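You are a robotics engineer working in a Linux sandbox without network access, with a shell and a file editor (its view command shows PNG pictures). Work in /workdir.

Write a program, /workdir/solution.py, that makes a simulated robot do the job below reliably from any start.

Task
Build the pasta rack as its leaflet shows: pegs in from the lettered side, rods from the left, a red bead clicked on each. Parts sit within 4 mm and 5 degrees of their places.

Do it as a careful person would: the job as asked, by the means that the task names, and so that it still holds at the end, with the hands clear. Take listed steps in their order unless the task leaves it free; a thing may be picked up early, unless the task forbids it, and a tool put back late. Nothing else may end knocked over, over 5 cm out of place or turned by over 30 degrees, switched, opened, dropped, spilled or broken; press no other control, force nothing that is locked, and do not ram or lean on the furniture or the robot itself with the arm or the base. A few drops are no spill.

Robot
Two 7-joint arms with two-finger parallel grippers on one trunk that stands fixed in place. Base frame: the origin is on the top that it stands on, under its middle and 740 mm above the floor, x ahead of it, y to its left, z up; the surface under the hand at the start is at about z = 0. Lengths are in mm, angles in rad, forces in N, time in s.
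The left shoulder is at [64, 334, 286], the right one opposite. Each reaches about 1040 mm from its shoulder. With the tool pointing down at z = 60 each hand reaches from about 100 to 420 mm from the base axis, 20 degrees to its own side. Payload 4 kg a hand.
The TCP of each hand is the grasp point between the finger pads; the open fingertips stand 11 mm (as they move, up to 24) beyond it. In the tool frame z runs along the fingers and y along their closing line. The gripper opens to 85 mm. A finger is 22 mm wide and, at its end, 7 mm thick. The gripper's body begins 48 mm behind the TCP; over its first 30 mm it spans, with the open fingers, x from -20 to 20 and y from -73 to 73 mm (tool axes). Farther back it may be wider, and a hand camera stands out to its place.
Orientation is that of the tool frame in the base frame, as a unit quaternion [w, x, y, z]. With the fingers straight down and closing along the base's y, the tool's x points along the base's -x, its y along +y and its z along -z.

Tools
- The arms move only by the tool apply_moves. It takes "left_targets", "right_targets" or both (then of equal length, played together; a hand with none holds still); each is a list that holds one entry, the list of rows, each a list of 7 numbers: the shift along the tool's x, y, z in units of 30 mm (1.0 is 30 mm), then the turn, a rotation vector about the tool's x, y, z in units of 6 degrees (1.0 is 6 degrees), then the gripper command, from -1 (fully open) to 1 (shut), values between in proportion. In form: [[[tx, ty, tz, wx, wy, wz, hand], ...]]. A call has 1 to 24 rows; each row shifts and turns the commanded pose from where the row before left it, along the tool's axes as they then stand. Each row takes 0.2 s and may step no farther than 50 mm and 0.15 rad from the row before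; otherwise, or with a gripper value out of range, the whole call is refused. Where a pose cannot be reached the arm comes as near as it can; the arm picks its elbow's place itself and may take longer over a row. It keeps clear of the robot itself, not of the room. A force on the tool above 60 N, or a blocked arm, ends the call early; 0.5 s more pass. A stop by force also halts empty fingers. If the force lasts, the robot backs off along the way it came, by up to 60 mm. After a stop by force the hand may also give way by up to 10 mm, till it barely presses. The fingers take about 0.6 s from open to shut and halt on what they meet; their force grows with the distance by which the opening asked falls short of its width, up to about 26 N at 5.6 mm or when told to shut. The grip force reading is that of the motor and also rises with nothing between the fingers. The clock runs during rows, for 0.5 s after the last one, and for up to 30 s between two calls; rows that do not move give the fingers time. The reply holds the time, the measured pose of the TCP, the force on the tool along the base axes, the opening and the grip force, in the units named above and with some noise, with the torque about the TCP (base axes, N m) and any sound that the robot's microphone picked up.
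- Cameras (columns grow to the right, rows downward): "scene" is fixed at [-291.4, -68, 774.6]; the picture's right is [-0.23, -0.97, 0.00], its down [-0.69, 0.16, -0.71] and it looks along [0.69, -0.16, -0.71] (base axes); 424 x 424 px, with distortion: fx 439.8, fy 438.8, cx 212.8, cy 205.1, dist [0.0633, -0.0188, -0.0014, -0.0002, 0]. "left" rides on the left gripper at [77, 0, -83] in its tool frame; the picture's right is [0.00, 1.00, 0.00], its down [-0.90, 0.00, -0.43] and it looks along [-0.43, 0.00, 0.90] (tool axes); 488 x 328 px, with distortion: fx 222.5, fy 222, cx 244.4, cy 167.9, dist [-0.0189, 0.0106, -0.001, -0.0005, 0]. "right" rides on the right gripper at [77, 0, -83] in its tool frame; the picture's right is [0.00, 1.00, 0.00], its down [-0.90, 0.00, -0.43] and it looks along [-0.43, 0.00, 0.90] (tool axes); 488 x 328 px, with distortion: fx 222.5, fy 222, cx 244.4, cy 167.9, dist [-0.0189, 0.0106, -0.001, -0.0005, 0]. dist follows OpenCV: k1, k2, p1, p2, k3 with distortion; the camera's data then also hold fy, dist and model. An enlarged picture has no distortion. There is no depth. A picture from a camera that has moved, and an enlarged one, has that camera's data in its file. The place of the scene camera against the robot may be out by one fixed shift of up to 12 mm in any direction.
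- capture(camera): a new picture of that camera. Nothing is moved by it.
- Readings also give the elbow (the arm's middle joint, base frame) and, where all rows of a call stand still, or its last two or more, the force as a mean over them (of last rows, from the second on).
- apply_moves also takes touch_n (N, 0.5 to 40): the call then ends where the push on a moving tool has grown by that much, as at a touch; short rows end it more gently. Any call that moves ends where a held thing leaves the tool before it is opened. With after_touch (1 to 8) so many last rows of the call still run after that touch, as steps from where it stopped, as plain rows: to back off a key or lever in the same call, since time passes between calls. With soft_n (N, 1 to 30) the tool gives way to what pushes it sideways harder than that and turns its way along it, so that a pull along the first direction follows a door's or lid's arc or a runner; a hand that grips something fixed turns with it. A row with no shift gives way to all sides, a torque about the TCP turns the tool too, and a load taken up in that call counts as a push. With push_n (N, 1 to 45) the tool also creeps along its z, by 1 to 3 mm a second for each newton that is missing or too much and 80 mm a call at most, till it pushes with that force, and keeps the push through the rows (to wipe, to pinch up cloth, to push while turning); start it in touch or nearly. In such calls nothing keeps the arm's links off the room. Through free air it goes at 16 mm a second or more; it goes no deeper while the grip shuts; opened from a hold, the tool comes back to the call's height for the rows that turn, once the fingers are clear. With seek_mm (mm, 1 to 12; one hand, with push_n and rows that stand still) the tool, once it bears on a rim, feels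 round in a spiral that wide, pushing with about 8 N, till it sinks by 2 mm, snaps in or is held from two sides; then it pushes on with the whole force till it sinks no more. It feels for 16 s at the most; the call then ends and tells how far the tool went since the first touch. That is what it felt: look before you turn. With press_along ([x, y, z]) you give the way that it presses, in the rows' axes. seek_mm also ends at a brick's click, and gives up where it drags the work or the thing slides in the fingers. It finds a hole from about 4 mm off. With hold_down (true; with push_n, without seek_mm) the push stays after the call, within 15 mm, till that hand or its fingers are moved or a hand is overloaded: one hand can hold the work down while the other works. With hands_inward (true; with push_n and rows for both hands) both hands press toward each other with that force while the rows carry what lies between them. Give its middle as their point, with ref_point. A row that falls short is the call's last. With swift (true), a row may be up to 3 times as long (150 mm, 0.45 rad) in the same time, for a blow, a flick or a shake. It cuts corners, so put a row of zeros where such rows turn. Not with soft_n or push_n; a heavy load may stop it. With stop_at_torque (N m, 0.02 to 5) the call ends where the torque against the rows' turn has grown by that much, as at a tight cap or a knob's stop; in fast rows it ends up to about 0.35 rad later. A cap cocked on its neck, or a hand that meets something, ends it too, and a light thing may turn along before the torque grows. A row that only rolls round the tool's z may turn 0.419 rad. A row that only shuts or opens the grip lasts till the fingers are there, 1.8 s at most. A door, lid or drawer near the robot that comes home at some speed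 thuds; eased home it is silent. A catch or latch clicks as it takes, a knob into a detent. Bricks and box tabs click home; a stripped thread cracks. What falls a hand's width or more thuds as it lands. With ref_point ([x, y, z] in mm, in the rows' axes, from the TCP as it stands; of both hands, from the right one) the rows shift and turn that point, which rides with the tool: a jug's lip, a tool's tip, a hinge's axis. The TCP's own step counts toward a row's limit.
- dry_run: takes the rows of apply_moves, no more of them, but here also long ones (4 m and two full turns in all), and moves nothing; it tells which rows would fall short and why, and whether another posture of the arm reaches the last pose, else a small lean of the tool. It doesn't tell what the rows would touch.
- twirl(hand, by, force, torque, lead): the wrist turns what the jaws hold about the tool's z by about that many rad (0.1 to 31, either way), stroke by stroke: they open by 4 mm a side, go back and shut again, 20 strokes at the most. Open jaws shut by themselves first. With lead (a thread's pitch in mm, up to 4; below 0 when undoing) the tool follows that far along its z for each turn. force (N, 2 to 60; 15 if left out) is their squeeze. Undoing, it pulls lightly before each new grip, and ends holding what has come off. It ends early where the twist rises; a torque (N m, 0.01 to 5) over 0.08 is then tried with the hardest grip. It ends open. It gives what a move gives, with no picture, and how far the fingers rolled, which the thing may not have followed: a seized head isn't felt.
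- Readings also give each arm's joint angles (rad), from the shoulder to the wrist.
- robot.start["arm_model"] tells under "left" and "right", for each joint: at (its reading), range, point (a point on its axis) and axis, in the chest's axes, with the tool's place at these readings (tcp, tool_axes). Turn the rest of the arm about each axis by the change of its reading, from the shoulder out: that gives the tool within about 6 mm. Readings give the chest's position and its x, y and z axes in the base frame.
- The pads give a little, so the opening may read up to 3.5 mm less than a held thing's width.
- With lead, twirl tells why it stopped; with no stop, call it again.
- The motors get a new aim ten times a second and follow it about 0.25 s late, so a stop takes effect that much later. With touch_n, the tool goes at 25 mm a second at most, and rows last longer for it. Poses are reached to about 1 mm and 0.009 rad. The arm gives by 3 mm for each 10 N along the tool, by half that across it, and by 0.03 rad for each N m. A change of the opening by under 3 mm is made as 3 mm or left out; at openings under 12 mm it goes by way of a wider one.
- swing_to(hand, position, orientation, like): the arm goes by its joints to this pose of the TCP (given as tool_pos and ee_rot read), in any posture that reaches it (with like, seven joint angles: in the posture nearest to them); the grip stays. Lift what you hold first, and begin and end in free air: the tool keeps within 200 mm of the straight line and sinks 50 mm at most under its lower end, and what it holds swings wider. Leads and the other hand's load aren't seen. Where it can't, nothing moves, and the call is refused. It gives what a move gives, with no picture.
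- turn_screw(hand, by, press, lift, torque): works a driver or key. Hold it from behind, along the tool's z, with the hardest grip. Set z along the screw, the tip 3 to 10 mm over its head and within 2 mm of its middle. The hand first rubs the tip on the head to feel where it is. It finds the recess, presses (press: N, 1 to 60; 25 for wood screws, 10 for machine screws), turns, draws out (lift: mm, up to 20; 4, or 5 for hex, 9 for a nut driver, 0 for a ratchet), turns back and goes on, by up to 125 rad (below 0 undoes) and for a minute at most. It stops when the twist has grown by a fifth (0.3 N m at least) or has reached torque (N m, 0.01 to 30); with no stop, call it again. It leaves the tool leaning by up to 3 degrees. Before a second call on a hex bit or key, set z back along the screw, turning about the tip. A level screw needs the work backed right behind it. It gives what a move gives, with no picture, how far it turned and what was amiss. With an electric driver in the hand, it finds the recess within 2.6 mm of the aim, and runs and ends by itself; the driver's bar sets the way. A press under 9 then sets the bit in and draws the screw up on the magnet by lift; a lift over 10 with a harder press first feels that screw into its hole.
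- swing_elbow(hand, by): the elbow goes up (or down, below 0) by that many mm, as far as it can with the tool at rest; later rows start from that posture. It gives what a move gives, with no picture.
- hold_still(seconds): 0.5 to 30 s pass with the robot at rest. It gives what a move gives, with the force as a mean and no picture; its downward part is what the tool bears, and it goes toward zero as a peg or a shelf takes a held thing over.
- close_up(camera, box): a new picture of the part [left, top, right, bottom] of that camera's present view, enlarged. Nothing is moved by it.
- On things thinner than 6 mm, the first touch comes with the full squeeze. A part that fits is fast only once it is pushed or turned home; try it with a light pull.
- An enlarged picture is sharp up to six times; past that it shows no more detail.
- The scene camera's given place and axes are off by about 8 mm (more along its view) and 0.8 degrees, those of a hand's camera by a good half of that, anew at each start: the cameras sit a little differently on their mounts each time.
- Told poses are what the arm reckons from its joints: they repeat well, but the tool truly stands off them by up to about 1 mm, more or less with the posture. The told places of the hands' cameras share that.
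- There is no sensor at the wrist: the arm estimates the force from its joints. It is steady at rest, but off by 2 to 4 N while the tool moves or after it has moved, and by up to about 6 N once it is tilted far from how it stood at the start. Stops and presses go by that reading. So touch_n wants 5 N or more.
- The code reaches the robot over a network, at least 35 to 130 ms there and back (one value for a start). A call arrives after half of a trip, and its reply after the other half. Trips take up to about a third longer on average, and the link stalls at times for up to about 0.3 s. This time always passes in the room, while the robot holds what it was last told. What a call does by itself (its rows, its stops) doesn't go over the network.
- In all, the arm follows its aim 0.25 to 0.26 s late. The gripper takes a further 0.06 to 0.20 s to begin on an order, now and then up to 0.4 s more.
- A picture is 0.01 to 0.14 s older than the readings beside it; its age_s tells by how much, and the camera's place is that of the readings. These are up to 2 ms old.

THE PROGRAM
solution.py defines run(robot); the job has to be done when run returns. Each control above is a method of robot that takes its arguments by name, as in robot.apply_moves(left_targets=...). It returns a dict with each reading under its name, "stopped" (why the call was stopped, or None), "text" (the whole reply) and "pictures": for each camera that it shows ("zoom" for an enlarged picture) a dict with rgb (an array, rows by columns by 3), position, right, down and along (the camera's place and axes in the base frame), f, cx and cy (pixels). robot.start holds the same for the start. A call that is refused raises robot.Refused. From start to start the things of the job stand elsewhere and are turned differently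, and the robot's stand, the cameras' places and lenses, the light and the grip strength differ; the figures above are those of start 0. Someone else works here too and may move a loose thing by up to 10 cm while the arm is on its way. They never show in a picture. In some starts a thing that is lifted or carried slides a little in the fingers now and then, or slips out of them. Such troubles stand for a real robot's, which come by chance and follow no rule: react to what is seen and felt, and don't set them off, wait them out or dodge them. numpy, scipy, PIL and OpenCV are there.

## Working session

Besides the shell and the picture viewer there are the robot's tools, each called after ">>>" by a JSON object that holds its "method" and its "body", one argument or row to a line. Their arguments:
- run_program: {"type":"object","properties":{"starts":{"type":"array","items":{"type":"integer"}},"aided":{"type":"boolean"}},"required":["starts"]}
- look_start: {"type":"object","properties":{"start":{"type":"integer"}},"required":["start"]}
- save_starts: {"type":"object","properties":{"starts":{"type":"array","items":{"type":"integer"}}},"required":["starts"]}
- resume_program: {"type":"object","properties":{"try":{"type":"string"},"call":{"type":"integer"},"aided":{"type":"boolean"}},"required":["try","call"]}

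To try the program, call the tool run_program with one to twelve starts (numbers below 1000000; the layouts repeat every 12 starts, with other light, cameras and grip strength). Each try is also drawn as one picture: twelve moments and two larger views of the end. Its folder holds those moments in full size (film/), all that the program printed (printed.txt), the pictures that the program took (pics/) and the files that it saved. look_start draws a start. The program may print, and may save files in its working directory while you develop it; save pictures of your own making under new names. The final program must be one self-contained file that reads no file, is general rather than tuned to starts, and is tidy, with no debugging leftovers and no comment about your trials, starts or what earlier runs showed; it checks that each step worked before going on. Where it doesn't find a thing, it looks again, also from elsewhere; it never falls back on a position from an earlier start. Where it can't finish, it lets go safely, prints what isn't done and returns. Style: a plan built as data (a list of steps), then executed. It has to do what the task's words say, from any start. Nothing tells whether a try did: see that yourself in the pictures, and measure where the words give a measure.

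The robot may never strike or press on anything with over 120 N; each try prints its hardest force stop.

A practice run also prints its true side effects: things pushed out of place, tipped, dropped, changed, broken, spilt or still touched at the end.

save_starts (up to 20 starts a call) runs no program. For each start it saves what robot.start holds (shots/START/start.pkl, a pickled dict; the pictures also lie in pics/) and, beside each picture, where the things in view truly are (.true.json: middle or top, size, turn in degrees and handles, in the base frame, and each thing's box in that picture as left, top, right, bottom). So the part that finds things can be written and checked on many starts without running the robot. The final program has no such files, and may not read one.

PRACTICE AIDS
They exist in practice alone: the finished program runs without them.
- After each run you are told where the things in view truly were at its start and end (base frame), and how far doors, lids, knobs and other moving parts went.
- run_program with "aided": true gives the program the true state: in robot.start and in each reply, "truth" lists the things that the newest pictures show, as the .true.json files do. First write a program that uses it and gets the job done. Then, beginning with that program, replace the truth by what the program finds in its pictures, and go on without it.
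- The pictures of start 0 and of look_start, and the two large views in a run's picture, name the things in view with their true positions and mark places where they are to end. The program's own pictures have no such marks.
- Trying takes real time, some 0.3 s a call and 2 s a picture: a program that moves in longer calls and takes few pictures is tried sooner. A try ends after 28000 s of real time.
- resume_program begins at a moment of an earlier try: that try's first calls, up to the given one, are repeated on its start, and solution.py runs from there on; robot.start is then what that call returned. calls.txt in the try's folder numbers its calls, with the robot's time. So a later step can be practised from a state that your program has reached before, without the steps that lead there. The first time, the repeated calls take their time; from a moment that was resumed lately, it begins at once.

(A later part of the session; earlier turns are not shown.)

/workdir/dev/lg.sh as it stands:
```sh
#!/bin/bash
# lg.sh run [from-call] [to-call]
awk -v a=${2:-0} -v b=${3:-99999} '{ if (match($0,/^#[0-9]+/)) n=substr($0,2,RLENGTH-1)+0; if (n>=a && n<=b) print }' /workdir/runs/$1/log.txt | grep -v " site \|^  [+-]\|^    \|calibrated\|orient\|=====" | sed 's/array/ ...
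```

>>> {"method": "run_program", "body": {
  "starts": [72,73,74,75,76,77,78,79,80,81,82,83]
}}

```text
start 72: the program ran to its end; ended at 95 s after 67 calls; force stops 0; side effects: none; picture: runs/045_start72/film.png
truly, at the start (base frame, mm): rack foot middle [344.0, -319.0, 27.0], turned -145.0 degrees; rack post middle [796.0, -339.0, 9.0], turned 130.0 degrees; cross bar middle [607.0, -434.0, 22.0], turned 23.0 degrees; locking peg middle [681.0, -564.0, 8.0], turned -40.0 degrees; rack post middle [765.0, -438.0, 9.0], turned 148.0 degrees; cross bar middle [889.0, -306.0, 22.0], turned -126.0 degrees; locking peg middle [767.0, -606.0, 8.0], turned -24.0 degrees; drying rod middle [123.0, -183.0, 19.0], turned 53.0 degrees; drying rod middle [151.0, -146.0, 19.0], turned 53.0 degrees; drying rod middle [179.0, -110.0, 19.0], turned 53.0 degrees; drying rod middle [207.0, -73.0, 19.0], turned 53.0 degrees; drying rod middle [234.0, -37.0, 19.0], turned 53.0 degrees; end bead middle [445.0, -444.0, 11.0], turned 88.0 degrees; end bead middle [500.0, -481.0, 11.0], turned -86.0 degrees; end bead middle [540.0, -509.0, 11.0], turned -122.0 degrees; end bead middle [390.0, -616.0, 11.0], turned 0.0 degrees
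truly, at the end (base frame, mm): rack foot middle [344.0, -319.0, 27.0], turned -145.0 degrees; rack post middle [796.0, -339.0, 9.0], turned 130.0 degrees; cross bar middle [607.0, -434.0, 22.0], turned 23.0 degrees; locking peg middle [681.0, -564.0, 8.0], turned -40.0 degrees; rack post middle [765.0, -438.0, 9.0], turned 148.0 degrees; cross bar middle [889.0, -306.0, 22.0], turned -126.0 degrees; locking peg middle [767.0, -606.0, 8.0], turned -24.0 degrees; drying rod middle [123.0, -183.0, 19.0], turned 53.0 degrees; drying rod middle [151.0, -146.0, 19.0], turned 53.0 degrees; drying rod middle [179.0, -110.0, 19.0], turned 53.0 degrees; drying rod middle [207.0, -73.0, 19.0], turned 53.0 degrees; drying rod middle [234.0, -37.0, 19.0], turned 53.0 degrees; end bead middle [445.0, -444.0, 11.0], turned 88.0 degrees; end bead middle [500.0, -481.0, 11.0], turned -86.0 degrees; end bead middle [540.0, -509.0, 11.0], turned -122.0 degrees; end bead middle [390.0, -616.0, 11.0], turned 0.0 degrees
points, distances, **options):
                                ~~~~~~~~~^^^^^^^^^^^^^^^^^^^^^^^^^^^^^^^^^^^^
  File "solution.py", line 1175, in watch
    self.travel(way, np.column_stack([lines, np.full(len(lines), 10)]))
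    ~~~~~~~~~~~^^^^^^^^^^^^^^^^^^^^^^^^^^^^^^^^^^^^^^^^^^^^^^^^^^^^^^^^
  File "solution.py", line 1041, in travel
    if not self.reach(hand, way.trail[0], way.poses[0], route):
           ~~~~~~~~~~^^^^^^^^^^^^^^^^^^^^^^^^^^^^^^^^^^^^^^^^^
  File "solution.py", line 1068, in reach
    if found and self.follow(hand, found, end, space):
                 ~~~~~~~~~~~^^^^^^^^^^^^^^^^^^^^^^^^^
  File "solution.py", line 1078, in follow
    q = space.hop(now, corner, longest)
  File "solution.py", line 766, in hop
    return goal if count == 1 else q[-1]
                   ^^^^^
UnboundLocalError: cannot access local variable 'count' where it is not associated with a value

t=94 calls 50 cpu 21

start 73: the program ran to its end; ended at 1356 s after 938 calls; force stops 0; side effects: none; picture: runs/045_start73/film.png
truly, at the start (base frame, mm): rack foot middle [321.0, 212.0, 27.0], turned 2.0 degrees; rack post middle [595.0, -193.0, 9.0], turned 117.0 degrees; cross bar middle [394.0, -129.0, 22.0], turned -3.0 degrees; rack post middle [465.0, -157.0, 9.0], turned 84.0 degrees; cross bar middle [191.0, -44.0, 22.0], turned 97.0 degrees; locking peg middle [380.0, -276.0, 8.0], turned -114.0 degrees; drying rod middle [199.0, 485.0, 19.0], turned -9.0 degrees; drying rod middle [244.0, 478.0, 19.0], turned -9.0 degrees; drying rod middle [290.0, 471.0, 19.0], turned -9.0 degrees; drying rod middle [335.0, 464.0, 19.0], turned -9.0 degrees; drying rod middle [381.0, 456.0, 19.0], turned -9.0 degrees; end bead middle [154.0, 76.0, 11.0], turned -164.0 degrees; end bead middle [135.0, -102.0, 11.0], turned 157.0 degrees; end bead middle [267.0, -115.0, 11.0], turned -62.0 degrees; end bead middle [141.0, -166.0, 11.0], turned -160.0 degrees; end bead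 middle [56.0, -147.0, 11.0], turned 46.0 degrees
truly, at the end (base frame, mm): rack foot middle [366.0, 115.0, 27.0], turned -80.0 degrees; rack post middle [386.0, 2.0, 135.0], turned 100.0 degrees; cross bar middle [386.0, 3.0, 254.0], turned 100.0 degrees; locking peg middle [374.0, 0.0, 39.0], turned -79.0 degrees; rack post middle [347.0, 228.0, 135.0], turned 100.0 degrees; cross bar middle [347.0, 227.0, 254.0], turned -80.0 degrees; locking peg middle [334.0, 227.0, 39.0], turned -80.0 degrees; drying rod middle [410.0, 123.0, 262.0], turned -170.0 degrees; drying rod middle [367.0, 116.0, 262.0], turned -170.0 degrees; drying rod middle [453.0, 131.0, 262.0], turned 10.0 degrees; drying rod middle [280.0, 101.0, 262.0], turned -170.0 degrees; drying rod middle [323.0, 108.0, 262.0], turned -170.0 degrees; end bead middle [349.0, -33.0, 262.0], turned 10.0 degrees; end bead middle [392.0, -25.0, 262.0], turned -170.0 degrees; end bead middle [304.0, -40.0, 262.0], turned 10.0 degrees; end bead middle [435.0, -17.0, 262.0], turned -170.0 degrees
The rack is built.
t=1356 calls 938 cpu 290

start 74: the program ran to its end; ended at 1525 s after 1081 calls; force stops 0; side effects: none; picture: runs/045_start74/film.png
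truly, at the start (base frame, mm): rack foot middle [175.0, 62.0, 27.0], turned 102.0 degrees; rack post middle [523.0, -203.0, 9.0], turned 106.0 degrees; cross bar middle [388.0, -260.0, 22.0], turned -3.0 degrees; locking peg middle [186.0, -421.0, 8.0], turned -123.0 degrees; rack post middle [445.0, -300.0, 9.0], turned 90.0 degrees; cross bar middle [310.0, -248.0, 22.0], turned -170.0 degrees; locking peg middle [284.0, -442.0, 8.0], turned -89.0 degrees; drying rod middle [186.0, 454.0, 19.0], turned -21.0 degrees; drying rod middle [229.0, 437.0, 19.0], turned -21.0 degrees; drying rod middle [272.0, 420.0, 19.0], turned -21.0 degrees; drying rod middle [315.0, 404.0, 19.0], turned -21.0 degrees; drying rod middle [358.0, 387.0, 19.0], turned -21.0 degrees; end bead middle [228.0, -138.0, 11.0], turned -109.0 degrees; end bead middle [132.0, -155.0, 11.0], turned -39.0 degrees; end bead middle [212.0, -266.0, 11.0], turned 127.0 degrees; end bead middle [30.0, -232.0, 11.0], turned -62.0 degrees
truly, at the end (base frame, mm): rack foot middle [398.0, 26.0, 27.0], turned -92.0 degrees; rack post middle [402.0, 140.0, 135.0], turned 88.0 degrees; cross bar middle [394.0, -88.0, 254.0], turned 88.0 degrees; locking peg middle [381.0, -88.0, 39.0], turned -93.0 degrees; rack post middle [393.0, -89.0, 135.0], turned 88.0 degrees; cross bar middle [402.0, 140.0, 254.0], turned -93.0 degrees; locking peg middle [389.0, 141.0, 39.0], turned -92.0 degrees; drying rod middle [485.0, 23.0, 262.0], turned -2.0 degrees; drying rod middle [398.0, 30.0, 262.0], turned 178.0 degrees; drying rod middle [442.0, 29.0, 262.0], turned -2.0 degrees; drying rod middle [354.0, 32.0, 262.0], turned 178.0 degrees; drying rod middle [310.0, 32.0, 262.0], turned 178.0 degrees; end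 bead middle [306.0, -111.0, 262.0], turned 178.0 degrees; end bead middle [436.0, -114.0, 262.0], turned -2.0 degrees; end bead middle [349.0, -111.0, 262.0], turned 178.0 degrees; end bead middle [393.0, -113.0, 262.0], turned 178.0 degrees
foot: the fingers did not get hold of the foot
The rack is built.
t=1525 calls 1080 cpu 292

start 75: the program ran to its end; ended at 1357 s after 933 calls; force stops 0; side effects: none; picture: runs/045_start75/film.png
truly, at the start (base frame, mm): rack foot middle [286.0, 206.0, 27.0], turned 19.0 degrees; rack post middle [543.0, -147.0, 9.0], turned 108.0 degrees; cross bar middle [385.0, -182.0, 22.0], turned 4.0 degrees; locking peg middle [308.0, -264.0, 8.0], turned -77.0 degrees; rack post middle [450.0, -240.0, 9.0], turned 88.0 degrees; cross bar middle [323.0, -126.0, 22.0], turned 0.0 degrees; locking peg middle [270.0, -336.0, 8.0], turned -123.0 degrees; drying rod middle [229.0, 479.0, 19.0], turned 2.0 degrees; drying rod middle [275.0, 481.0, 19.0], turned 2.0 degrees; drying rod middle [321.0, 483.0, 19.0], turned 2.0 degrees; drying rod middle [367.0, 485.0, 19.0], turned 2.0 degrees; drying rod middle [413.0, 487.0, 19.0], turned 2.0 degrees; end bead middle [222.0, -37.0, 11.0], turned -134.0 degrees; end bead middle [197.0, -118.0, 11.0], turned -104.0 degrees; end bead middle [276.0, -104.0, 11.0], turned -155.0 degrees; end bead middle [107.0, -162.0, 11.0], turned 143.0 degrees
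truly, at the end (base frame, mm): rack foot middle [398.0, 145.0, 27.0], turned -92.0 degrees; rack post middle [402.0, 260.0, 135.0], turned 88.0 degrees; cross bar middle [393.0, 30.0, 254.0], turned 88.0 degrees; locking peg middle [389.0, 261.0, 39.0], turned -93.0 degrees; rack post middle [393.0, 30.0, 135.0], turned 88.0 degrees; cross bar middle [402.0, 259.0, 254.0], turned 87.0 degrees; locking peg middle [381.0, 30.0, 39.0], turned -92.0 degrees; drying rod middle [441.0, 146.0, 262.0], turned -2.0 degrees; drying rod middle [310.0, 151.0, 262.0], turned -2.0 degrees; drying rod middle [485.0, 144.0, 262.0], turned -2.0 degrees; drying rod middle [354.0, 149.0, 262.0], turned -2.0 degrees; drying rod middle [398.0, 147.0, 262.0], turned -2.0 degrees; end bead middle [304.0, 9.0, 262.0], turned 178.0 degrees; end bead middle [348.0, 6.0, 262.0], turned 178.0 degrees; end bead middle [393.0, 4.0, 262.0], turned 178.0 degrees; end bead middle [480.0, 1.0, 262.0], turned 178.0 degrees
The rack is built.
t=1357 calls 932 cpu 287

start 76: the program ran to its end; ended at 1519 s after 1050 calls; force stops 0; side effects: none; picture: runs/045_start76/film.png
truly, at the start (base frame, mm): rack foot middle [282.0, 182.0, 27.0], turned 16.0 degrees; rack post middle [528.0, -208.0, 9.0], turned 101.0 degrees; cross bar middle [390.0, -105.0, 22.0], turned 1.0 degrees; locking peg middle [306.0, -298.0, 8.0], turned -86.0 degrees; rack post middle [443.0, -210.0, 9.0], turned 89.0 degrees; cross bar middle [310.0, -153.0, 22.0], turned -5.0 degrees; drying rod middle [169.0, 493.0, 19.0], turned 9.0 degrees; drying rod middle [214.0, 500.0, 19.0], turned 9.0 degrees; drying rod middle [260.0, 507.0, 19.0], turned 9.0 degrees; drying rod middle [305.0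, 514.0, 19.0], turned 9.0 degrees; drying rod middle [351.0, 521.0, 19.0], turned 9.0 degrees; end bead middle [172.0, 1.0, 11.0], turned 11.0 degrees; end bead middle [237.0, -43.0, 11.0], turned -21.0 degrees; end bead middle [125.0, -43.0, 11.0], turned -134.0 degrees; end bead middle [171.0, -148.0, 11.0], turned -18.0 degrees; leaflet middle [577.0, 223.0, 133.0], turned -86.0 degrees
truly, at the end (base frame, mm): rack foot middle [334.0, 176.0, 27.0], turned -91.0 degrees; rack post middle [331.0, 61.0, 135.0], turned 89.0 degrees; cross bar middle [336.0, 290.0, 254.0], turned -92.0 degrees; rack post middle [336.0, 291.0, 135.0], turned 89.0 degrees; cross bar middle [331.0, 62.0, 254.0], turned -91.0 degrees; locking peg middle [323.0, 291.0, 39.0], turned -90.0 degrees; drying rod middle [378.0, 178.0, 262.0], turned -1.0 degrees; drying rod middle [290.0, 179.0, 262.0], turned -1.0 degrees; drying rod middle [421.0, 176.0, 262.0], turned -1.0 degrees; drying rod middle [334.0, 178.0, 262.0], turned -1.0 degrees; drying rod middle [246.0, 180.0, 262.0], turned -1.0 degrees; end bead middle [331.0, 35.0, 262.0], turned 179.0 degrees; end bead middle [287.0, 36.0, 262.0], turned -1.0 degrees; end bead middle [375.0, 35.0, 262.0], turned 179.0 degrees; end bead middle [243.0, 37.0, 262.0], turned -1.0 degrees; end bead middle [418.0, 33.0, 262.0], turned 179.0 degrees
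bead 5: bead 5 has shifted in the fingers
The rack is built.
t=1519 calls 1050 cpu 279

start 77: the program ran to its end; ended at 2064 s after 1271 calls; force stops 0; side effects: none; picture: runs/045_start77/film.png
truly, at the start (base frame, mm): rack foot middle [284.0, 451.0, 27.0], turned 3.0 degrees; rack post middle [604.0, 25.0, 9.0], turned 52.0 degrees; cross bar middle [331.0, 246.0, 22.0], turned 20.0 degrees; locking peg middle [260.0, -4.0, 8.0], turned -124.0 degrees; rack post middle [398.0, 4.0, 9.0], turned 79.0 degrees; cross bar middle [453.0, -228.0, 22.0], turned 86.0 degrees; locking peg middle [245.0, -162.0, 8.0], turned -111.0 degrees; drying rod middle [199.0, 764.0, 19.0], turned -22.0 degrees; drying rod middle [242.0, 747.0, 19.0], turned -22.0 degrees; drying rod middle [285.0, 730.0, 19.0], turned -22.0 degrees; drying rod middle [328.0, 713.0, 19.0], turned -22.0 degrees; drying rod middle [371.0, 697.0, 19.0], turned -22.0 degrees; end bead middle [249.0, 234.0, 11.0], turned 134.0 degrees; end bead middle [244.0, 116.0, 11.0], turned -106.0 degrees; end bead middle [198.0, 87.0, 11.0], turned -75.0 degrees; end bead middle [148.0, -5.0, 11.0], turned -121.0 degrees
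truly, at the end (base frame, mm): rack foot middle [359.0, 326.0, 27.0], turned -79.0 degrees; rack post middle [338.0, 438.0, 135.0], turned 100.0 degrees; cross bar middle [380.0, 213.0, 254.0], turned 101.0 degrees; locking peg middle [325.0, 437.0, 39.0], turned -79.0 degrees; rack post middle [380.0, 213.0, 135.0], turned 101.0 degrees; cross bar middle [338.0, 437.0, 254.0], turned 100.0 degrees; locking peg middle [368.0, 211.0, 39.0], turned -80.0 degrees; drying rod middle [358.0, 328.0, 262.0], turned 11.0 degrees; drying rod middle [401.0, 335.0, 262.0], turned 11.0 degrees; drying rod middle [445.0, 341.0, 262.0], turned 11.0 degrees; drying rod middle [272.0, 312.0, 262.0], turned 10.0 degrees; drying rod middle [315.0, 320.0, 262.0], turned 11.0 degrees; end bead middle [427.0, 195.0, 262.0], turned 11.0 degrees; end bead middle [385.0, 187.0, 262.0], turned 11.0 degrees; end bead middle [341.0, 179.0, 262.0], turned 10.0 degrees; end bead middle [298.0, 171.0, 262.0], turned -170.0 degrees
foot: a part slipped out of the fingers
bead 5: the right arm was stopped on its way: stopped (right hand): the held thing left the tool; the commanded pose is now the measured one
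The rack is built.
t=2064 calls 1269 cpu 433

start 78: the program ran to its end; ended at 1468 s after 997 calls; force stops 0; side effects: none; picture: runs/045_start78/film.png
truly, at the start (base frame, mm): rack foot middle [206.0, 55.0, 27.0], turned 108.0 degrees; rack post middle [492.0, -290.0, 9.0], turned 91.0 degrees; cross bar middle [583.0, -330.0, 22.0], turned 164.0 degrees; locking peg middle [359.0, -301.0, 8.0], turned -77.0 degrees; rack post middle [445.0, -300.0, 9.0], turned 90.0 degrees; cross bar middle [375.0, -143.0, 22.0], turned -12.0 degrees; locking peg middle [366.0, -399.0, 8.0], turned -113.0 degrees; drying rod middle [152.0, 410.0, 19.0], turned 5.0 degrees; drying rod middle [197.0, 414.0, 19.0], turned 5.0 degrees; drying rod middle [243.0, 418.0, 19.0], turned 5.0 degrees; drying rod middle [289.0, 422.0, 19.0], turned 5.0 degrees; drying rod middle [335.0, 426.0, 19.0], turned 5.0 degrees; end bead middle [255.0, -172.0, 11.0], turned -137.0 degrees; end bead middle [187.0, -147.0, 11.0], turned -73.0 degrees; end bead middle [124.0, -201.0, 11.0], turned 60.0 degrees; end bead middle [228.0, -318.0, 11.0], turned -8.0 degrees
truly, at the end (base frame, mm): rack foot middle [358.0, 88.0, 27.0], turned -99.0 degrees; rack post middle [375.0, 201.0, 135.0], turned 81.0 degrees; cross bar middle [375.0, 199.0, 254.0], turned -99.0 degrees; locking peg middle [363.0, 204.0, 39.0], turned -99.0 degrees; rack post middle [340.0, -25.0, 135.0], turned 81.0 degrees; cross bar middle [340.0, -25.0, 254.0], turned 81.0 degrees; locking peg middle [328.0, -24.0, 39.0], turned -99.0 degrees; drying rod middle [358.0, 89.0, 262.0], turned -9.0 degrees; drying rod middle [401.0, 81.0, 262.0], turned -9.0 degrees; drying rod middle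 [445.0, 74.0, 262.0], turned -9.0 degrees; drying rod middle [315.0, 96.0, 262.0], turned -9.0 degrees; drying rod middle [271.0, 103.0, 262.0], turned -9.0 degrees; end bead middle [335.0, -52.0, 262.0], turned 171.0 degrees; end bead middle [379.0, -60.0, 262.0], turned 171.0 degrees; end bead middle [422.0, -67.0, 262.0], turned -9.0 degrees; end bead middle [248.0, -38.0, 262.0], turned -9.0 degrees
left cross bar: the left post is not where it was
The rack is built.
t=1468 calls 995 cpu 292

start 79: the program ran to its end; ended at 1614 s after 691 calls; force stops 0; side effects: none; picture: runs/045_start79/film.png
truly, at the start (base frame, mm): rack foot middle [258.0, 317.0, 27.0], turned -92.0 degrees; rack post middle [555.0, 18.0, 9.0], turned 79.0 degrees; cross bar middle [251.0, 22.0, 22.0], turned 3.0 degrees; locking peg middle [257.0, -132.0, 8.0], turned -110.0 degrees; rack post middle [359.0, -11.0, 9.0], turned 103.0 degrees; cross bar middle [223.0, -289.0, 22.0], turned 60.0 degrees; locking peg middle [190.0, -196.0, 8.0], turned -92.0 degrees; drying rod middle [172.0, 680.0, 19.0], turned -1.0 degrees; drying rod middle [217.0, 679.0, 19.0], turned -1.0 degrees; drying rod middle [263.0, 678.0, 19.0], turned -1.0 degrees; drying rod middle [309.0, 677.0, 19.0], turned -1.0 degrees; drying rod middle [355.0, 676.0, 19.0], turned -1.0 degrees; end bead middle [121.0, 186.0, 11.0], turned -178.0 degrees; end bead middle [173.0, 103.0, 11.0], turned 11.0 degrees; end bead middle [51.0, 85.0, 11.0], turned -31.0 degrees; end bead middle [146.0, 48.0, 11.0], turned -134.0 degrees
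truly, at the end (base frame, mm): rack foot middle [332.0, 301.0, 27.0], turned -91.0 degrees; rack post middle [333.0, 416.0, 135.0], turned 89.0 degrees; cross bar middle [334.0, 416.0, 254.0], turned 89.0 degrees; locking peg middle [321.0, 416.0, 39.0], turned -96.0 degrees; rack post middle [331.0, 186.0, 135.0], turned 89.0 degrees; cross bar middle [223.0, -289.0, 22.0], turned 60.0 degrees; locking peg middle [318.0, 186.0, 39.0], turned -91.0 degrees; drying rod middle [172.0, 680.0, 19.0], turned -1.0 degrees; drying rod middle [217.0, 679.0, 19.0], turned -1.0 degrees; drying rod middle [263.0, 678.0, 19.0], turned -1.0 degrees; drying rod middle [309.0, 677.0, 19.0], turned -1.0 degrees; drying rod middle [355.0, 676.0, 19.0], turned -1.0 degrees; end bead middle [121.0, 186.0, 11.0], turned -178.0 degrees; end bead middle [173.0, 103.0, 11.0], turned 11.0 degrees; end bead middle [51.0, 85.0, 11.0], turned -31.0 degrees; end bead middle [146.0, 48.0, 11.0], turned -134.0 degrees
right cross bar: no clear route for the right arm
right cross bar: no place to rest the right arm
right cross bar: no clear route for the right arm
right cross bar: no clear route for the right arm
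right cross bar: no clear route for the right arm
right cross bar: no clear route for the right arm
right cross bar: no clear route for the right arm
right cross bar: no clear route for the right arm
Not done: right cross bar, rod 1, rod 2, rod 3, rod 4, rod 5, bead 1, bead 2, bead 3, bead 4, bead 5, last look
t=1614 calls 690 cpu 580

start 80: the program ran to its end; ended at 1626 s after 1062 calls; force stops 0; side effects: none; picture: runs/045_start80/film.png
truly, at the start (base frame, mm): rack foot middle [244.0, 258.0, 27.0], turned -95.0 degrees; rack post middle [548.0, -122.0, 9.0], turned 64.0 degrees; cross bar middle [422.0, 229.0, 22.0], turned 159.0 degrees; locking peg middle [348.0, -133.0, 8.0], turned -77.0 degrees; rack post middle [426.0, -58.0, 9.0], turned 90.0 degrees; cross bar middle [167.0, -139.0, 22.0], turned 27.0 degrees; locking peg middle [404.0, -233.0, 8.0], turned -61.0 degrees; drying rod middle [178.0, 594.0, 19.0], turned 16.0 degrees; drying rod middle [222.0, 607.0, 19.0], turned 16.0 degrees; drying rod middle [266.0, 619.0, 19.0], turned 16.0 degrees; drying rod middle [310.0, 632.0, 19.0], turned 16.0 degrees; drying rod middle [355.0, 645.0, 19.0], turned 16.0 degrees; end bead middle [257.0, 62.0, 11.0], turned -104.0 degrees; end bead middle [64.0, 108.0, 11.0], turned 113.0 degrees; end bead middle [173.0, 34.0, 11.0], turned -102.0 degrees; end bead middle [260.0, -91.0, 11.0], turned -71.0 degrees
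truly, at the end (base frame, mm): rack foot middle [277.0, 270.0, 27.0], turned -88.0 degrees; rack post middle [273.0, 384.0, 135.0], turned 92.0 degrees; cross bar middle [273.0, 382.0, 254.0], turned 91.0 degrees; locking peg middle [269.0, 155.0, 39.0], turned -90.0 degrees; rack post middle [281.0, 155.0, 135.0], turned 92.0 degrees; cross bar middle [281.0, 155.0, 254.0], turned 91.0 degrees; locking peg middle [261.0, 384.0, 39.0], turned -89.0 degrees; drying rod middle [321.0, 271.0, 262.0], turned 2.0 degrees; drying rod middle [233.0, 268.0, 262.0], turned 2.0 degrees; drying rod middle [365.0, 272.0, 262.0], turned 2.0 degrees; drying rod middle [189.0, 268.0, 262.0], turned 2.0 degrees; drying rod middle [277.0, 270.0, 262.0], turned 2.0 degrees; end bead middle [326.0, 128.0, 262.0], turned 2.0 degrees; end bead middle [283.0, 127.0, 262.0], turned 2.0 degrees; end bead middle [371.0, 129.0, 262.0], turned 2.0 degrees; end bead middle [238.0, 126.0, 262.0], turned -178.0 degrees
foot: the fingers did not get hold of the foot
left peg: a part slipped out of the fingers
right peg: the peg is not where it was
The rack is built.
t=1626 calls 1062 cpu 299

start 81: the program ran to its end; ended at 1553 s after 1003 calls; force stops 0; side effects: none; picture: runs/045_start81/film.png
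truly, at the start (base frame, mm): rack foot middle [265.0, 173.0, 27.0], turned 14.0 degrees; rack post middle [573.0, -194.0, 9.0], turned 117.0 degrees; cross bar middle [334.0, -158.0, 22.0], turned -8.0 degrees; locking peg middle [314.0, -295.0, 8.0], turned -98.0 degrees; rack post middle [428.0, -71.0, 9.0], turned 79.0 degrees; cross bar middle [111.0, -107.0, 22.0], turned -5.0 degrees; locking peg middle [314.0, -367.0, 8.0], turned -60.0 degrees; drying rod middle [166.0, 546.0, 19.0], turned -18.0 degrees; drying rod middle [209.0, 532.0, 19.0], turned -18.0 degrees; drying rod middle [253.0, 518.0, 19.0], turned -18.0 degrees; drying rod middle [297.0, 504.0, 19.0], turned -18.0 degrees; drying rod middle [341.0, 490.0, 19.0], turned -18.0 degrees; end bead middle [218.0, 16.0, 11.0], turned 28.0 degrees; end bead middle [164.0, -100.0, 11.0], turned -64.0 degrees; end bead middle [301.0, -5.0, 11.0], turned 62.0 degrees; end bead middle [257.0, -152.0, 11.0], turned 57.0 degrees
truly, at the end (base frame, mm): rack foot middle [366.0, 178.0, 27.0], turned -82.0 degrees; rack post middle [383.0, 65.0, 135.0], turned 98.0 degrees; cross bar middle [350.0, 290.0, 254.0], turned -82.0 degrees; locking peg middle [337.0, 291.0, 39.0], turned -80.0 degrees; rack post middle [349.0, 291.0, 135.0], turned 98.0 degrees; cross bar middle [383.0, 65.0, 254.0], turned 98.0 degrees; locking peg middle [371.0, 62.0, 39.0], turned -81.0 degrees; drying rod middle [323.0, 173.0, 262.0], turned 8.0 degrees; drying rod middle [279.0, 167.0, 262.0], turned -172.0 degrees; drying rod middle [453.0, 191.0, 262.0], turned 9.0 degrees; drying rod middle [410.0, 185.0, 262.0], turned 9.0 degrees; drying rod middle [366.0, 179.0, 262.0], turned 9.0 degrees; end bead middle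 [343.0, 31.0, 262.0], turned 8.0 degrees; end bead middle [388.0, 37.0, 262.0], turned -171.0 degrees
bead 1: the fingers did not get hold of the bead
The rack is built.
t=1553 calls 1003 cpu 285

start 82: the program ran to its end; ended at 1752 s after 1184 calls; force stops 0; side effects: none; picture: runs/045_start82/film.png
truly, at the start (base frame, mm): rack foot middle [283.0, 58.0, 27.0], turned -94.0 degrees; rack post middle [521.0, -237.0, 9.0], turned 92.0 degrees; cross bar middle [393.0, -183.0, 22.0], turned 2.0 degrees; locking peg middle [249.0, -380.0, 8.0], turned -95.0 degrees; rack post middle [460.0, -289.0, 9.0], turned 92.0 degrees; cross bar middle [334.0, -255.0, 22.0], turned -6.0 degrees; locking peg middle [324.0, -465.0, 8.0], turned -72.0 degrees; drying rod middle [257.0, 393.0, 19.0], turned 0.0 degrees; drying rod middle [303.0, 392.0, 19.0], turned 0.0 degrees; drying rod middle [349.0, 392.0, 19.0], turned 0.0 degrees; drying rod middle [395.0, 392.0, 19.0], turned 0.0 degrees; drying rod middle [441.0, 392.0, 19.0], turned 0.0 degrees; end bead middle [257.0, -128.0, 11.0], turned -57.0 degrees; end bead middle [88.0, -181.0, 11.0], turned -26.0 degrees; end bead middle [146.0, -208.0, 11.0], turned -114.0 degrees; end bead middle [142.0, -350.0, 11.0], turned -123.0 degrees
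truly, at the end (base frame, mm): rack foot middle [304.0, 52.0, 27.0], turned -92.0 degrees; rack post middle [300.0, -62.0, 135.0], turned -92.0 degrees; cross bar middle [301.0, -62.0, 254.0], turned -93.0 degrees; locking peg middle [295.0, 167.0, 39.0], turned -92.0 degrees; rack post middle [308.0, 167.0, 135.0], turned 88.0 degrees; cross bar middle [308.0, 167.0, 254.0], turned -93.0 degrees; locking peg middle [288.0, -62.0, 39.0], turned -92.0 degrees; drying rod middle [348.0, 53.0, 262.0], turned 178.0 degrees; drying rod middle [304.0, 55.0, 262.0], turned 178.0 degrees; drying rod middle [392.0, 49.0, 262.0], turned -2.0 degrees; drying rod middle [217.0, 60.0, 262.0], turned 178.0 degrees; drying rod middle [261.0, 57.0, 262.0], turned 178.0 degrees; end bead middle [212.0, -83.0, 262.0], turned -2.0 degrees; end bead middle [387.0, -93.0, 262.0], turned -2.0 degrees; end bead middle [256.0, -86.0, 262.0], turned -2.0 degrees; end bead middle [344.0, -90.0, 262.0], turned -2.0 degrees
foot: not all parts are to be found
right cross bar: a part slipped out of the fingers
bead 3: the right arm was stopped on its way: stopped (right hand): the held thing left the tool; the commanded pose is now the measured one
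bead 4: the right arm was stopped on its way: stopped (right hand): the held thing left the tool; the commanded pose is now the measured one
bead 5: not in its seat: rod 5
The rack is built.
t=1752 calls 1181 cpu 328

start 83: the program ran to its end; ended at 2745 s after 1557 calls; force stops 1, the hardest at 80 N; side effects: none; picture: runs/045_start83/film.png
truly, at the start (base frame, mm): rack foot middle [299.0, 212.0, 27.0], turned -29.0 degrees; rack post middle [291.0, -256.0, 9.0], turned 29.0 degrees; cross bar middle [184.0, -64.0, 22.0], turned -47.0 degrees; locking peg middle [35.0, -154.0, 8.0], turned -135.0 degrees; rack post middle [168.0, -165.0, 9.0], turned 48.0 degrees; cross bar middle [98.0, -20.0, 22.0], turned -39.0 degrees; locking peg middle [18.0, -205.0, 8.0], turned -156.0 degrees; drying rod middle [477.0, 547.0, 19.0], turned -60.0 degrees; drying rod middle [500.0, 507.0, 19.0], turned -60.0 degrees; drying rod middle [523.0, 467.0, 19.0], turned -60.0 degrees; drying rod middle [546.0, 427.0, 19.0], turned -60.0 degrees; drying rod middle [568.0, 387.0, 19.0], turned -60.0 degrees; end bead middle [133.0, 135.0, 11.0], turned -154.0 degrees; end bead middle [43.0, 118.0, 11.0], turned 158.0 degrees; end bead middle [30.0, 173.0, 11.0], turned -134.0 degrees; end bead middle [96.0, 72.0, 11.0], turned 175.0 degrees
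truly, at the end (base frame, mm): rack foot middle [328.0, 215.0, 27.0], turned -75.0 degrees; rack post middle [357.0, 104.0, 135.0], turned 105.0 degrees; cross bar middle [298.0, 326.0, 254.0], turned 105.0 degrees; locking peg middle [345.0, 100.0, 39.0], turned -75.0 degrees; rack post middle [298.0, 326.0, 135.0], turned -75.0 degrees; cross bar middle [357.0, 104.0, 254.0], turned 104.0 degrees; locking peg middle [285.0, 322.0, 39.0], turned -74.0 degrees; drying rod middle [600.0, 677.0, 8.0], turned 94.0 degrees; drying rod middle [500.0, 507.0, 19.0], turned -60.0 degrees; drying rod middle [523.0, 467.0, 19.0], turned -60.0 degrees; drying rod middle [241.0, 199.0, 262.0], turned -165.0 degrees; drying rod middle [568.0, 387.0, 19.0], turned -60.0 degrees; end bead middle [133.0, 135.0, 11.0], turned -154.0 degrees; end bead middle [43.0, 118.0, 11.0], turned 158.0 degrees; end bead middle [30.0, 173.0, 11.0], turned -134.0 degrees; end bead middle [96.0, 72.0, 11.0], turned 175.0 degrees
right post: the left arm was stopped on its way: stopped (left hand): the held thing left the tool; the commanded pose is now the measured one
rod 2: the left cross bar is not where it was
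rod 2: not in its seat: right peg
right peg: no peg is to be found
right peg: no peg is to be found
right peg: the peg is not where it was
right peg: no peg is to be found
right peg: no peg is to be found
right peg: no peg is to be found
right peg: no peg is to be found
right peg: no peg is to be found
Not done: right peg, rod 2, rod 3, rod 4, rod 5, bead 1, bead 2, bead 3, bead 4, bead 5, last look
t=2745 calls 1556 cpu 645
```

```bash
cd /workdir; grep "refused\|astray\|peer" runs/045_start72/log.txt | sed 's/  */ /g' | cut -c1-200 | tail -12; grep -i "refus" runs/045_start72/calls.txt | tail -3 | cut -c1-300; echo; n=$(grep -m1 "STEP right cross bar" runs/045_start79/log.txt | sed 's/^#\([0-9]*\).*/\1/'); W=190 dev/lg.sh 045_start79 $n $((n+90)) | grep -v "measure\|seated\|hidden" | head -40
```

```text
#47 refused right [ 1.19 0.2 -0.08 1.43 -0.15 1.03 -0.81] -> [ 1.3 0.2 -0. 1.41 -0.22 1.05 -0.76] [187.3 197. 412. ] [147.32 206.78 419.65]
#48 refused right [ 1.2 0.2 -0.1 1.42 -0.17 1.04 -0.8 ] -> [ 1.3 0.2 -0. 1.41 -0.22 1.05 -0.76] [167.9 201.6 415.2] [147.32 206.78 419.65]
#48 refused right [ 1.2 0.2 -0.1 1.42 -0.17 1.04 -0.8 ] -> [ 1.3 0.2 -0. 1.41 -0.22 1.05 -0.76] [167.9 201.6 415.2] [147.32 206.78 419.65]
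#49 refused right [ 1.2 0.2 -0.11 1.41 -0.17 1.04 -0.8 ] -> [ 1.3 0.2 -0. 1.41 -0.22 1.05 -0.76] [158. 204.1 416.9] [147.32 206.78 419.65]
#49 peer no clear route for the right arm t=91.9 pos [158. 204.1 416.9] F [ 0.1 -1.1 -0.1] open 85.2 0.0 | None | []
#49 refused right [ 1.2 0.2 -0.11 1.41 -0.17 1.04 -0.8 ] -> [ 1.09 0.21 -0.09 1.4 -0.17 1.04 -0.72] [158. 204.1 416.9] [225.22 192.62 417.29]
#49 refused right [ 1.2 0.2 -0.11 1.41 -0.17 1.04 -0.8 ] -> [ 1.15 0.21 -0.1 1.41 -0.17 1.04 -0.75] [158. 204.1 416.9] [193.12 199.07 416.75]
#50 refused right [ 1.18 0.2 -0.1 1.41 -0.18 1.05 -0.77] -> [ 1.13 0.21 -0.1 1.4 -0.17 1.04 -0.75] [176. 201.7 417. ] [200.28 197.81 416.87]
#50 refused right [ 1.18 0.2 -0.1 1.41 -0.18 1.05 -0.77] -> [ 1.06 0.22 -0.09 1.39 -0.17 1.05 -0.69] [176. 201.7 417. ] [245.15 188.05 414.57]
#50 refused right [ 1.18 0.2 -0.1 1.41 -0.18 1.05 -0.77] -> [ 1.12 0.21 -0.09 1.4 -0.17 1.05 -0.73] [176. 201.7 417. ] [211.76 195.45 415.67]
 view = self.peer(np.array([(*spot, 10)]), (470, 560), slopes=(89, 75, 62), dislike=lambda axes, along: 6 + 6 * along[:, 2])
 File "solution.py", line 2091, in peer

#393 STEP right cross bar sink 782.0
#393 fetch right cross bar ('right', 27, ([-0., 6., 42.]), ([ 224., -287., 22.]))
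#394 TROUBLE no clear route for the right arm
#395 peer no clear route for the right arm t=797.8 pos [ 192.5 -69.7 1163.4] F [-1.8 2.7 -2.3] open 40.0 0.0 
#401 peer no clear route for the right arm t=820.5 pos [ 62.6 -39.6 1164.2] F [ 0.7 2.1 -4.1] open 40.0 0.2 
#419 STEP right cross bar sink 856.7
#419 fetch right cross bar ('left', 15, ([12., 42., 21.]), ([ 222., -286., 14.]))
#420 TROUBLE no place to rest the right arm
#420 peer no clear route for the right arm t=858.9 pos [ 62.6 -39.7 1164.2] F [-0.1 1.8 -4.4] open 40.0 0.1 
#425 peer no clear route for the right arm t=899.2 pos [ 62.6 -39.8 1164.2] F [-0.3 2.4 -4.1] open 40.0 0.1 
#458 STEP right cross bar sink 973.2
#458 fetch right cross bar ('right', 27, ([-0., 6., 42.]), ([ 224., -288., 22.]))
#459 TROUBLE no clear route for the right arm
#459 peer no clear route for the right arm t=975.6 pos [ 251.6 -158.6 161.8] F [ 2.3 -0.1 -0.2] open 40.0 0.1 
#470 peer no clear route for the right arm t=1018.9 pos [ 576.2 -79.4 1009.6] F [-1.3 1.5 -2.3] open 40.0 0.1 
```

```bash
cd /workdir; n=$(grep -m1 "STEP rod 2 thread" runs/045_start83/log.txt | sed 's/^#\([0-9]*\).*/\1/'); W=210 dev/lg.sh 045_start83 $n $((n+130)) | grep -v "creep" | head -50
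```

```text
#620 measure rod sup 0.93 0.91 n 152 [-5.59 3.8 -1.14 0.7 -0.32 0.1 ] WIDE
#620 seated rod 1 (True, ([-5.59, 3.8 , -1.14, 0.7 , -0.32, 0.1 ]), ([-5.77, 5.3 , 2.37, 0.7 , -0.43, 0.1 ]))
#620 STEP rod 2 thread 1096.1
#620 move ('rod', 'left', 0, ([476., 547., 18.]), ([510., 675., 8.]))
#625 measure rod sup 0.97 0.97 n 145 [-0.54 -0.81 0. 0. 0. -0.05] 
#626 ground (0, '')
#629 grip t=1123.5 pos [478.4 548.3 33.2] F [ 2.6 -1.6 1.4] open 9.7 40.4 
#631 lifted t=1126.2 pos [479. 548.4 103.1] F [ 1. -0.4 -0.2] open 9.7 39.4 
#632 held rod sup 0.98 0.95 n 61 [ 0. -0.02 0. -0. 0. 0.03] 
#636 ground (0, '')
#638 put -0.1 t=1141.0 pos [509. 674.5 24.1] F [ 0.7 -1.1 4.3] open 9.7 39.9 
#641 measure rod sup 0.82 0.80 n 141 [-1.4 0.21 0. 0. 0. -0.09] 
#641 fetch rod 2 ('left', 55, ([ 17., 0., 113.]), ([509., 675., 8.]))
#647 measure rod sup 0.94 0.90 n 113 [-0.62 -0.78 0. 0. 0. 0.06] 
#648 ground (0, '')
#651 grip t=1163.2 pos [497.7 669. 25.5] F [2.6 0.2 4.7] open 9.9 39.5 
#653 lifted t=1165.6 pos [497.9 669. 95.8] F [1.8 0.2 4.3] open 9.9 39.2 
#654 held rod sup 0.81 0.77 n 79 [ 0.43 -0.06 -0.01 0.21 0.16 -0.14] 
#660 measure foot sup 0.85 0.67 n 375 [-2.14 -0.93 -0. 0. 0. 0.78] 
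#662 measure bar sup 0.99 0.99 n 319 [-0.56 -0.02 0.17 0.09 -0.36 0.91] 
#663 held rod sup 0.83 0.65 n 150 [ 0.2 0.33 -0.02 -0.04 0.07 -0.03] 
#666 pushed t=1186.3 pos [237.6 473. 281.6] F [-1.9 4.9 0.8] open 9.9 39.9 
#667 measure bar sup 0.97 0.90 n 311 [ 8.74 -5.93 0.4 -0.15 1.48 2.96] WIDE
#667 inside [ 12. -1.09 123.09]
#669 measure bar sup 0.98 0.97 n 330 [ 0.85 -7.58 0.18 -0.03 -0.37 2.26] 
#670 measure foot sup 0.86 0.64 n 300 [-3.63 -2.54 -0. 0. 0. 1.64] 
#672 measure bar sup 0.99 0.98 n 322 [-1.05 -0.27 0.02 0.06 -0.38 0.79] 
#673 held rod sup 0.85 0.74 n 150 [ 6.25 0.62 -4.27 -0.27 0.07 0.08] WIDE
#675 pushed t=1195.3 pos [226.9 467.2 272.7] F [-1.1 4.7 -0.5] open 9.9 39.8 
#676 measure bar sup 0.97 0.90 n 314 [ 8.96 -6.37 0.44 -0.3 1.35 3.38] WIDE
#676 inside [ 12. -0.87 122.87]
#678 measure bar sup 0.99 0.98 n 331 [ 1.24 -8.16 0.05 -0.03 -0.32 2.63] 
#679 measure foot sup 0.85 0.68 n 362 [-3.63 -2.98 -0. 0. 0. 1.98] WIDE
#681 measure bar sup 0.97 0.94 n 320 [-1.03 -0.55 -0.11 0.07 -0.24 0.88] 
#682 held rod sup 0.84 0.78 n 153 [ 5.49 0. -0.75 0.01 0.09 -0.01] WIDE
#688 aside bar sup 0.94 0.87 n 189 [-0.15 -0.58 -1.34 -0.01 -0.1 -0.05] 
#688 own rod sup 0.93 0.90 n 107 [-5.85 0.77 2.17 0.03 -1.86 -0.01] 
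#688 aside rod sup 0.93 0.90 n 107 [-5.85 0.77 2.17 0.03 -1.86 -0.01] 
#688 tip shift [ -1.6 -0.68 -10.84]
#690 pushed t=1216.1 pos [215.7 461.3 272.5] F [ 1.7 -1.9 0.7] open 9.7 40.0 
#691 measure bar sup 0.98 0.97 n 308 [ 2.55 0.25 0.28 -0.07 0.26 0.93] 
#691 inside [ 12. 8.22 113.78]
#692 pushed t=1217.7 pos [218.1 448.8 272.6] F [ 1.4 -0.9 1.6] open 9.7 39.8 
#693 measure bar sup 0.99 0.99 n 308 [ 2.42 0.06 0.16 -0.02 0.26 0.88] 
#693 inside [ 21.22 20.89 101.11]
#694 pushed t=1221.0 pos [227.6 414. 272.8] F [ 1. -0.8 0.6] open 9.7 39.7 | TOUCH11 | []
#695 measure bar sup 0.42 0.19 n 336 [ 4.37 12.11 0.25 -0.17 -0.08 3.3 ] WIDE
#697 measure bar sup 0.74 0.12 n 320 [28.31 -2.26 0.89 0.35 -0.18 2.76] WIDE
#697 TROUBLE the left cross bar is not where it was
#703 ground (0, '')
```

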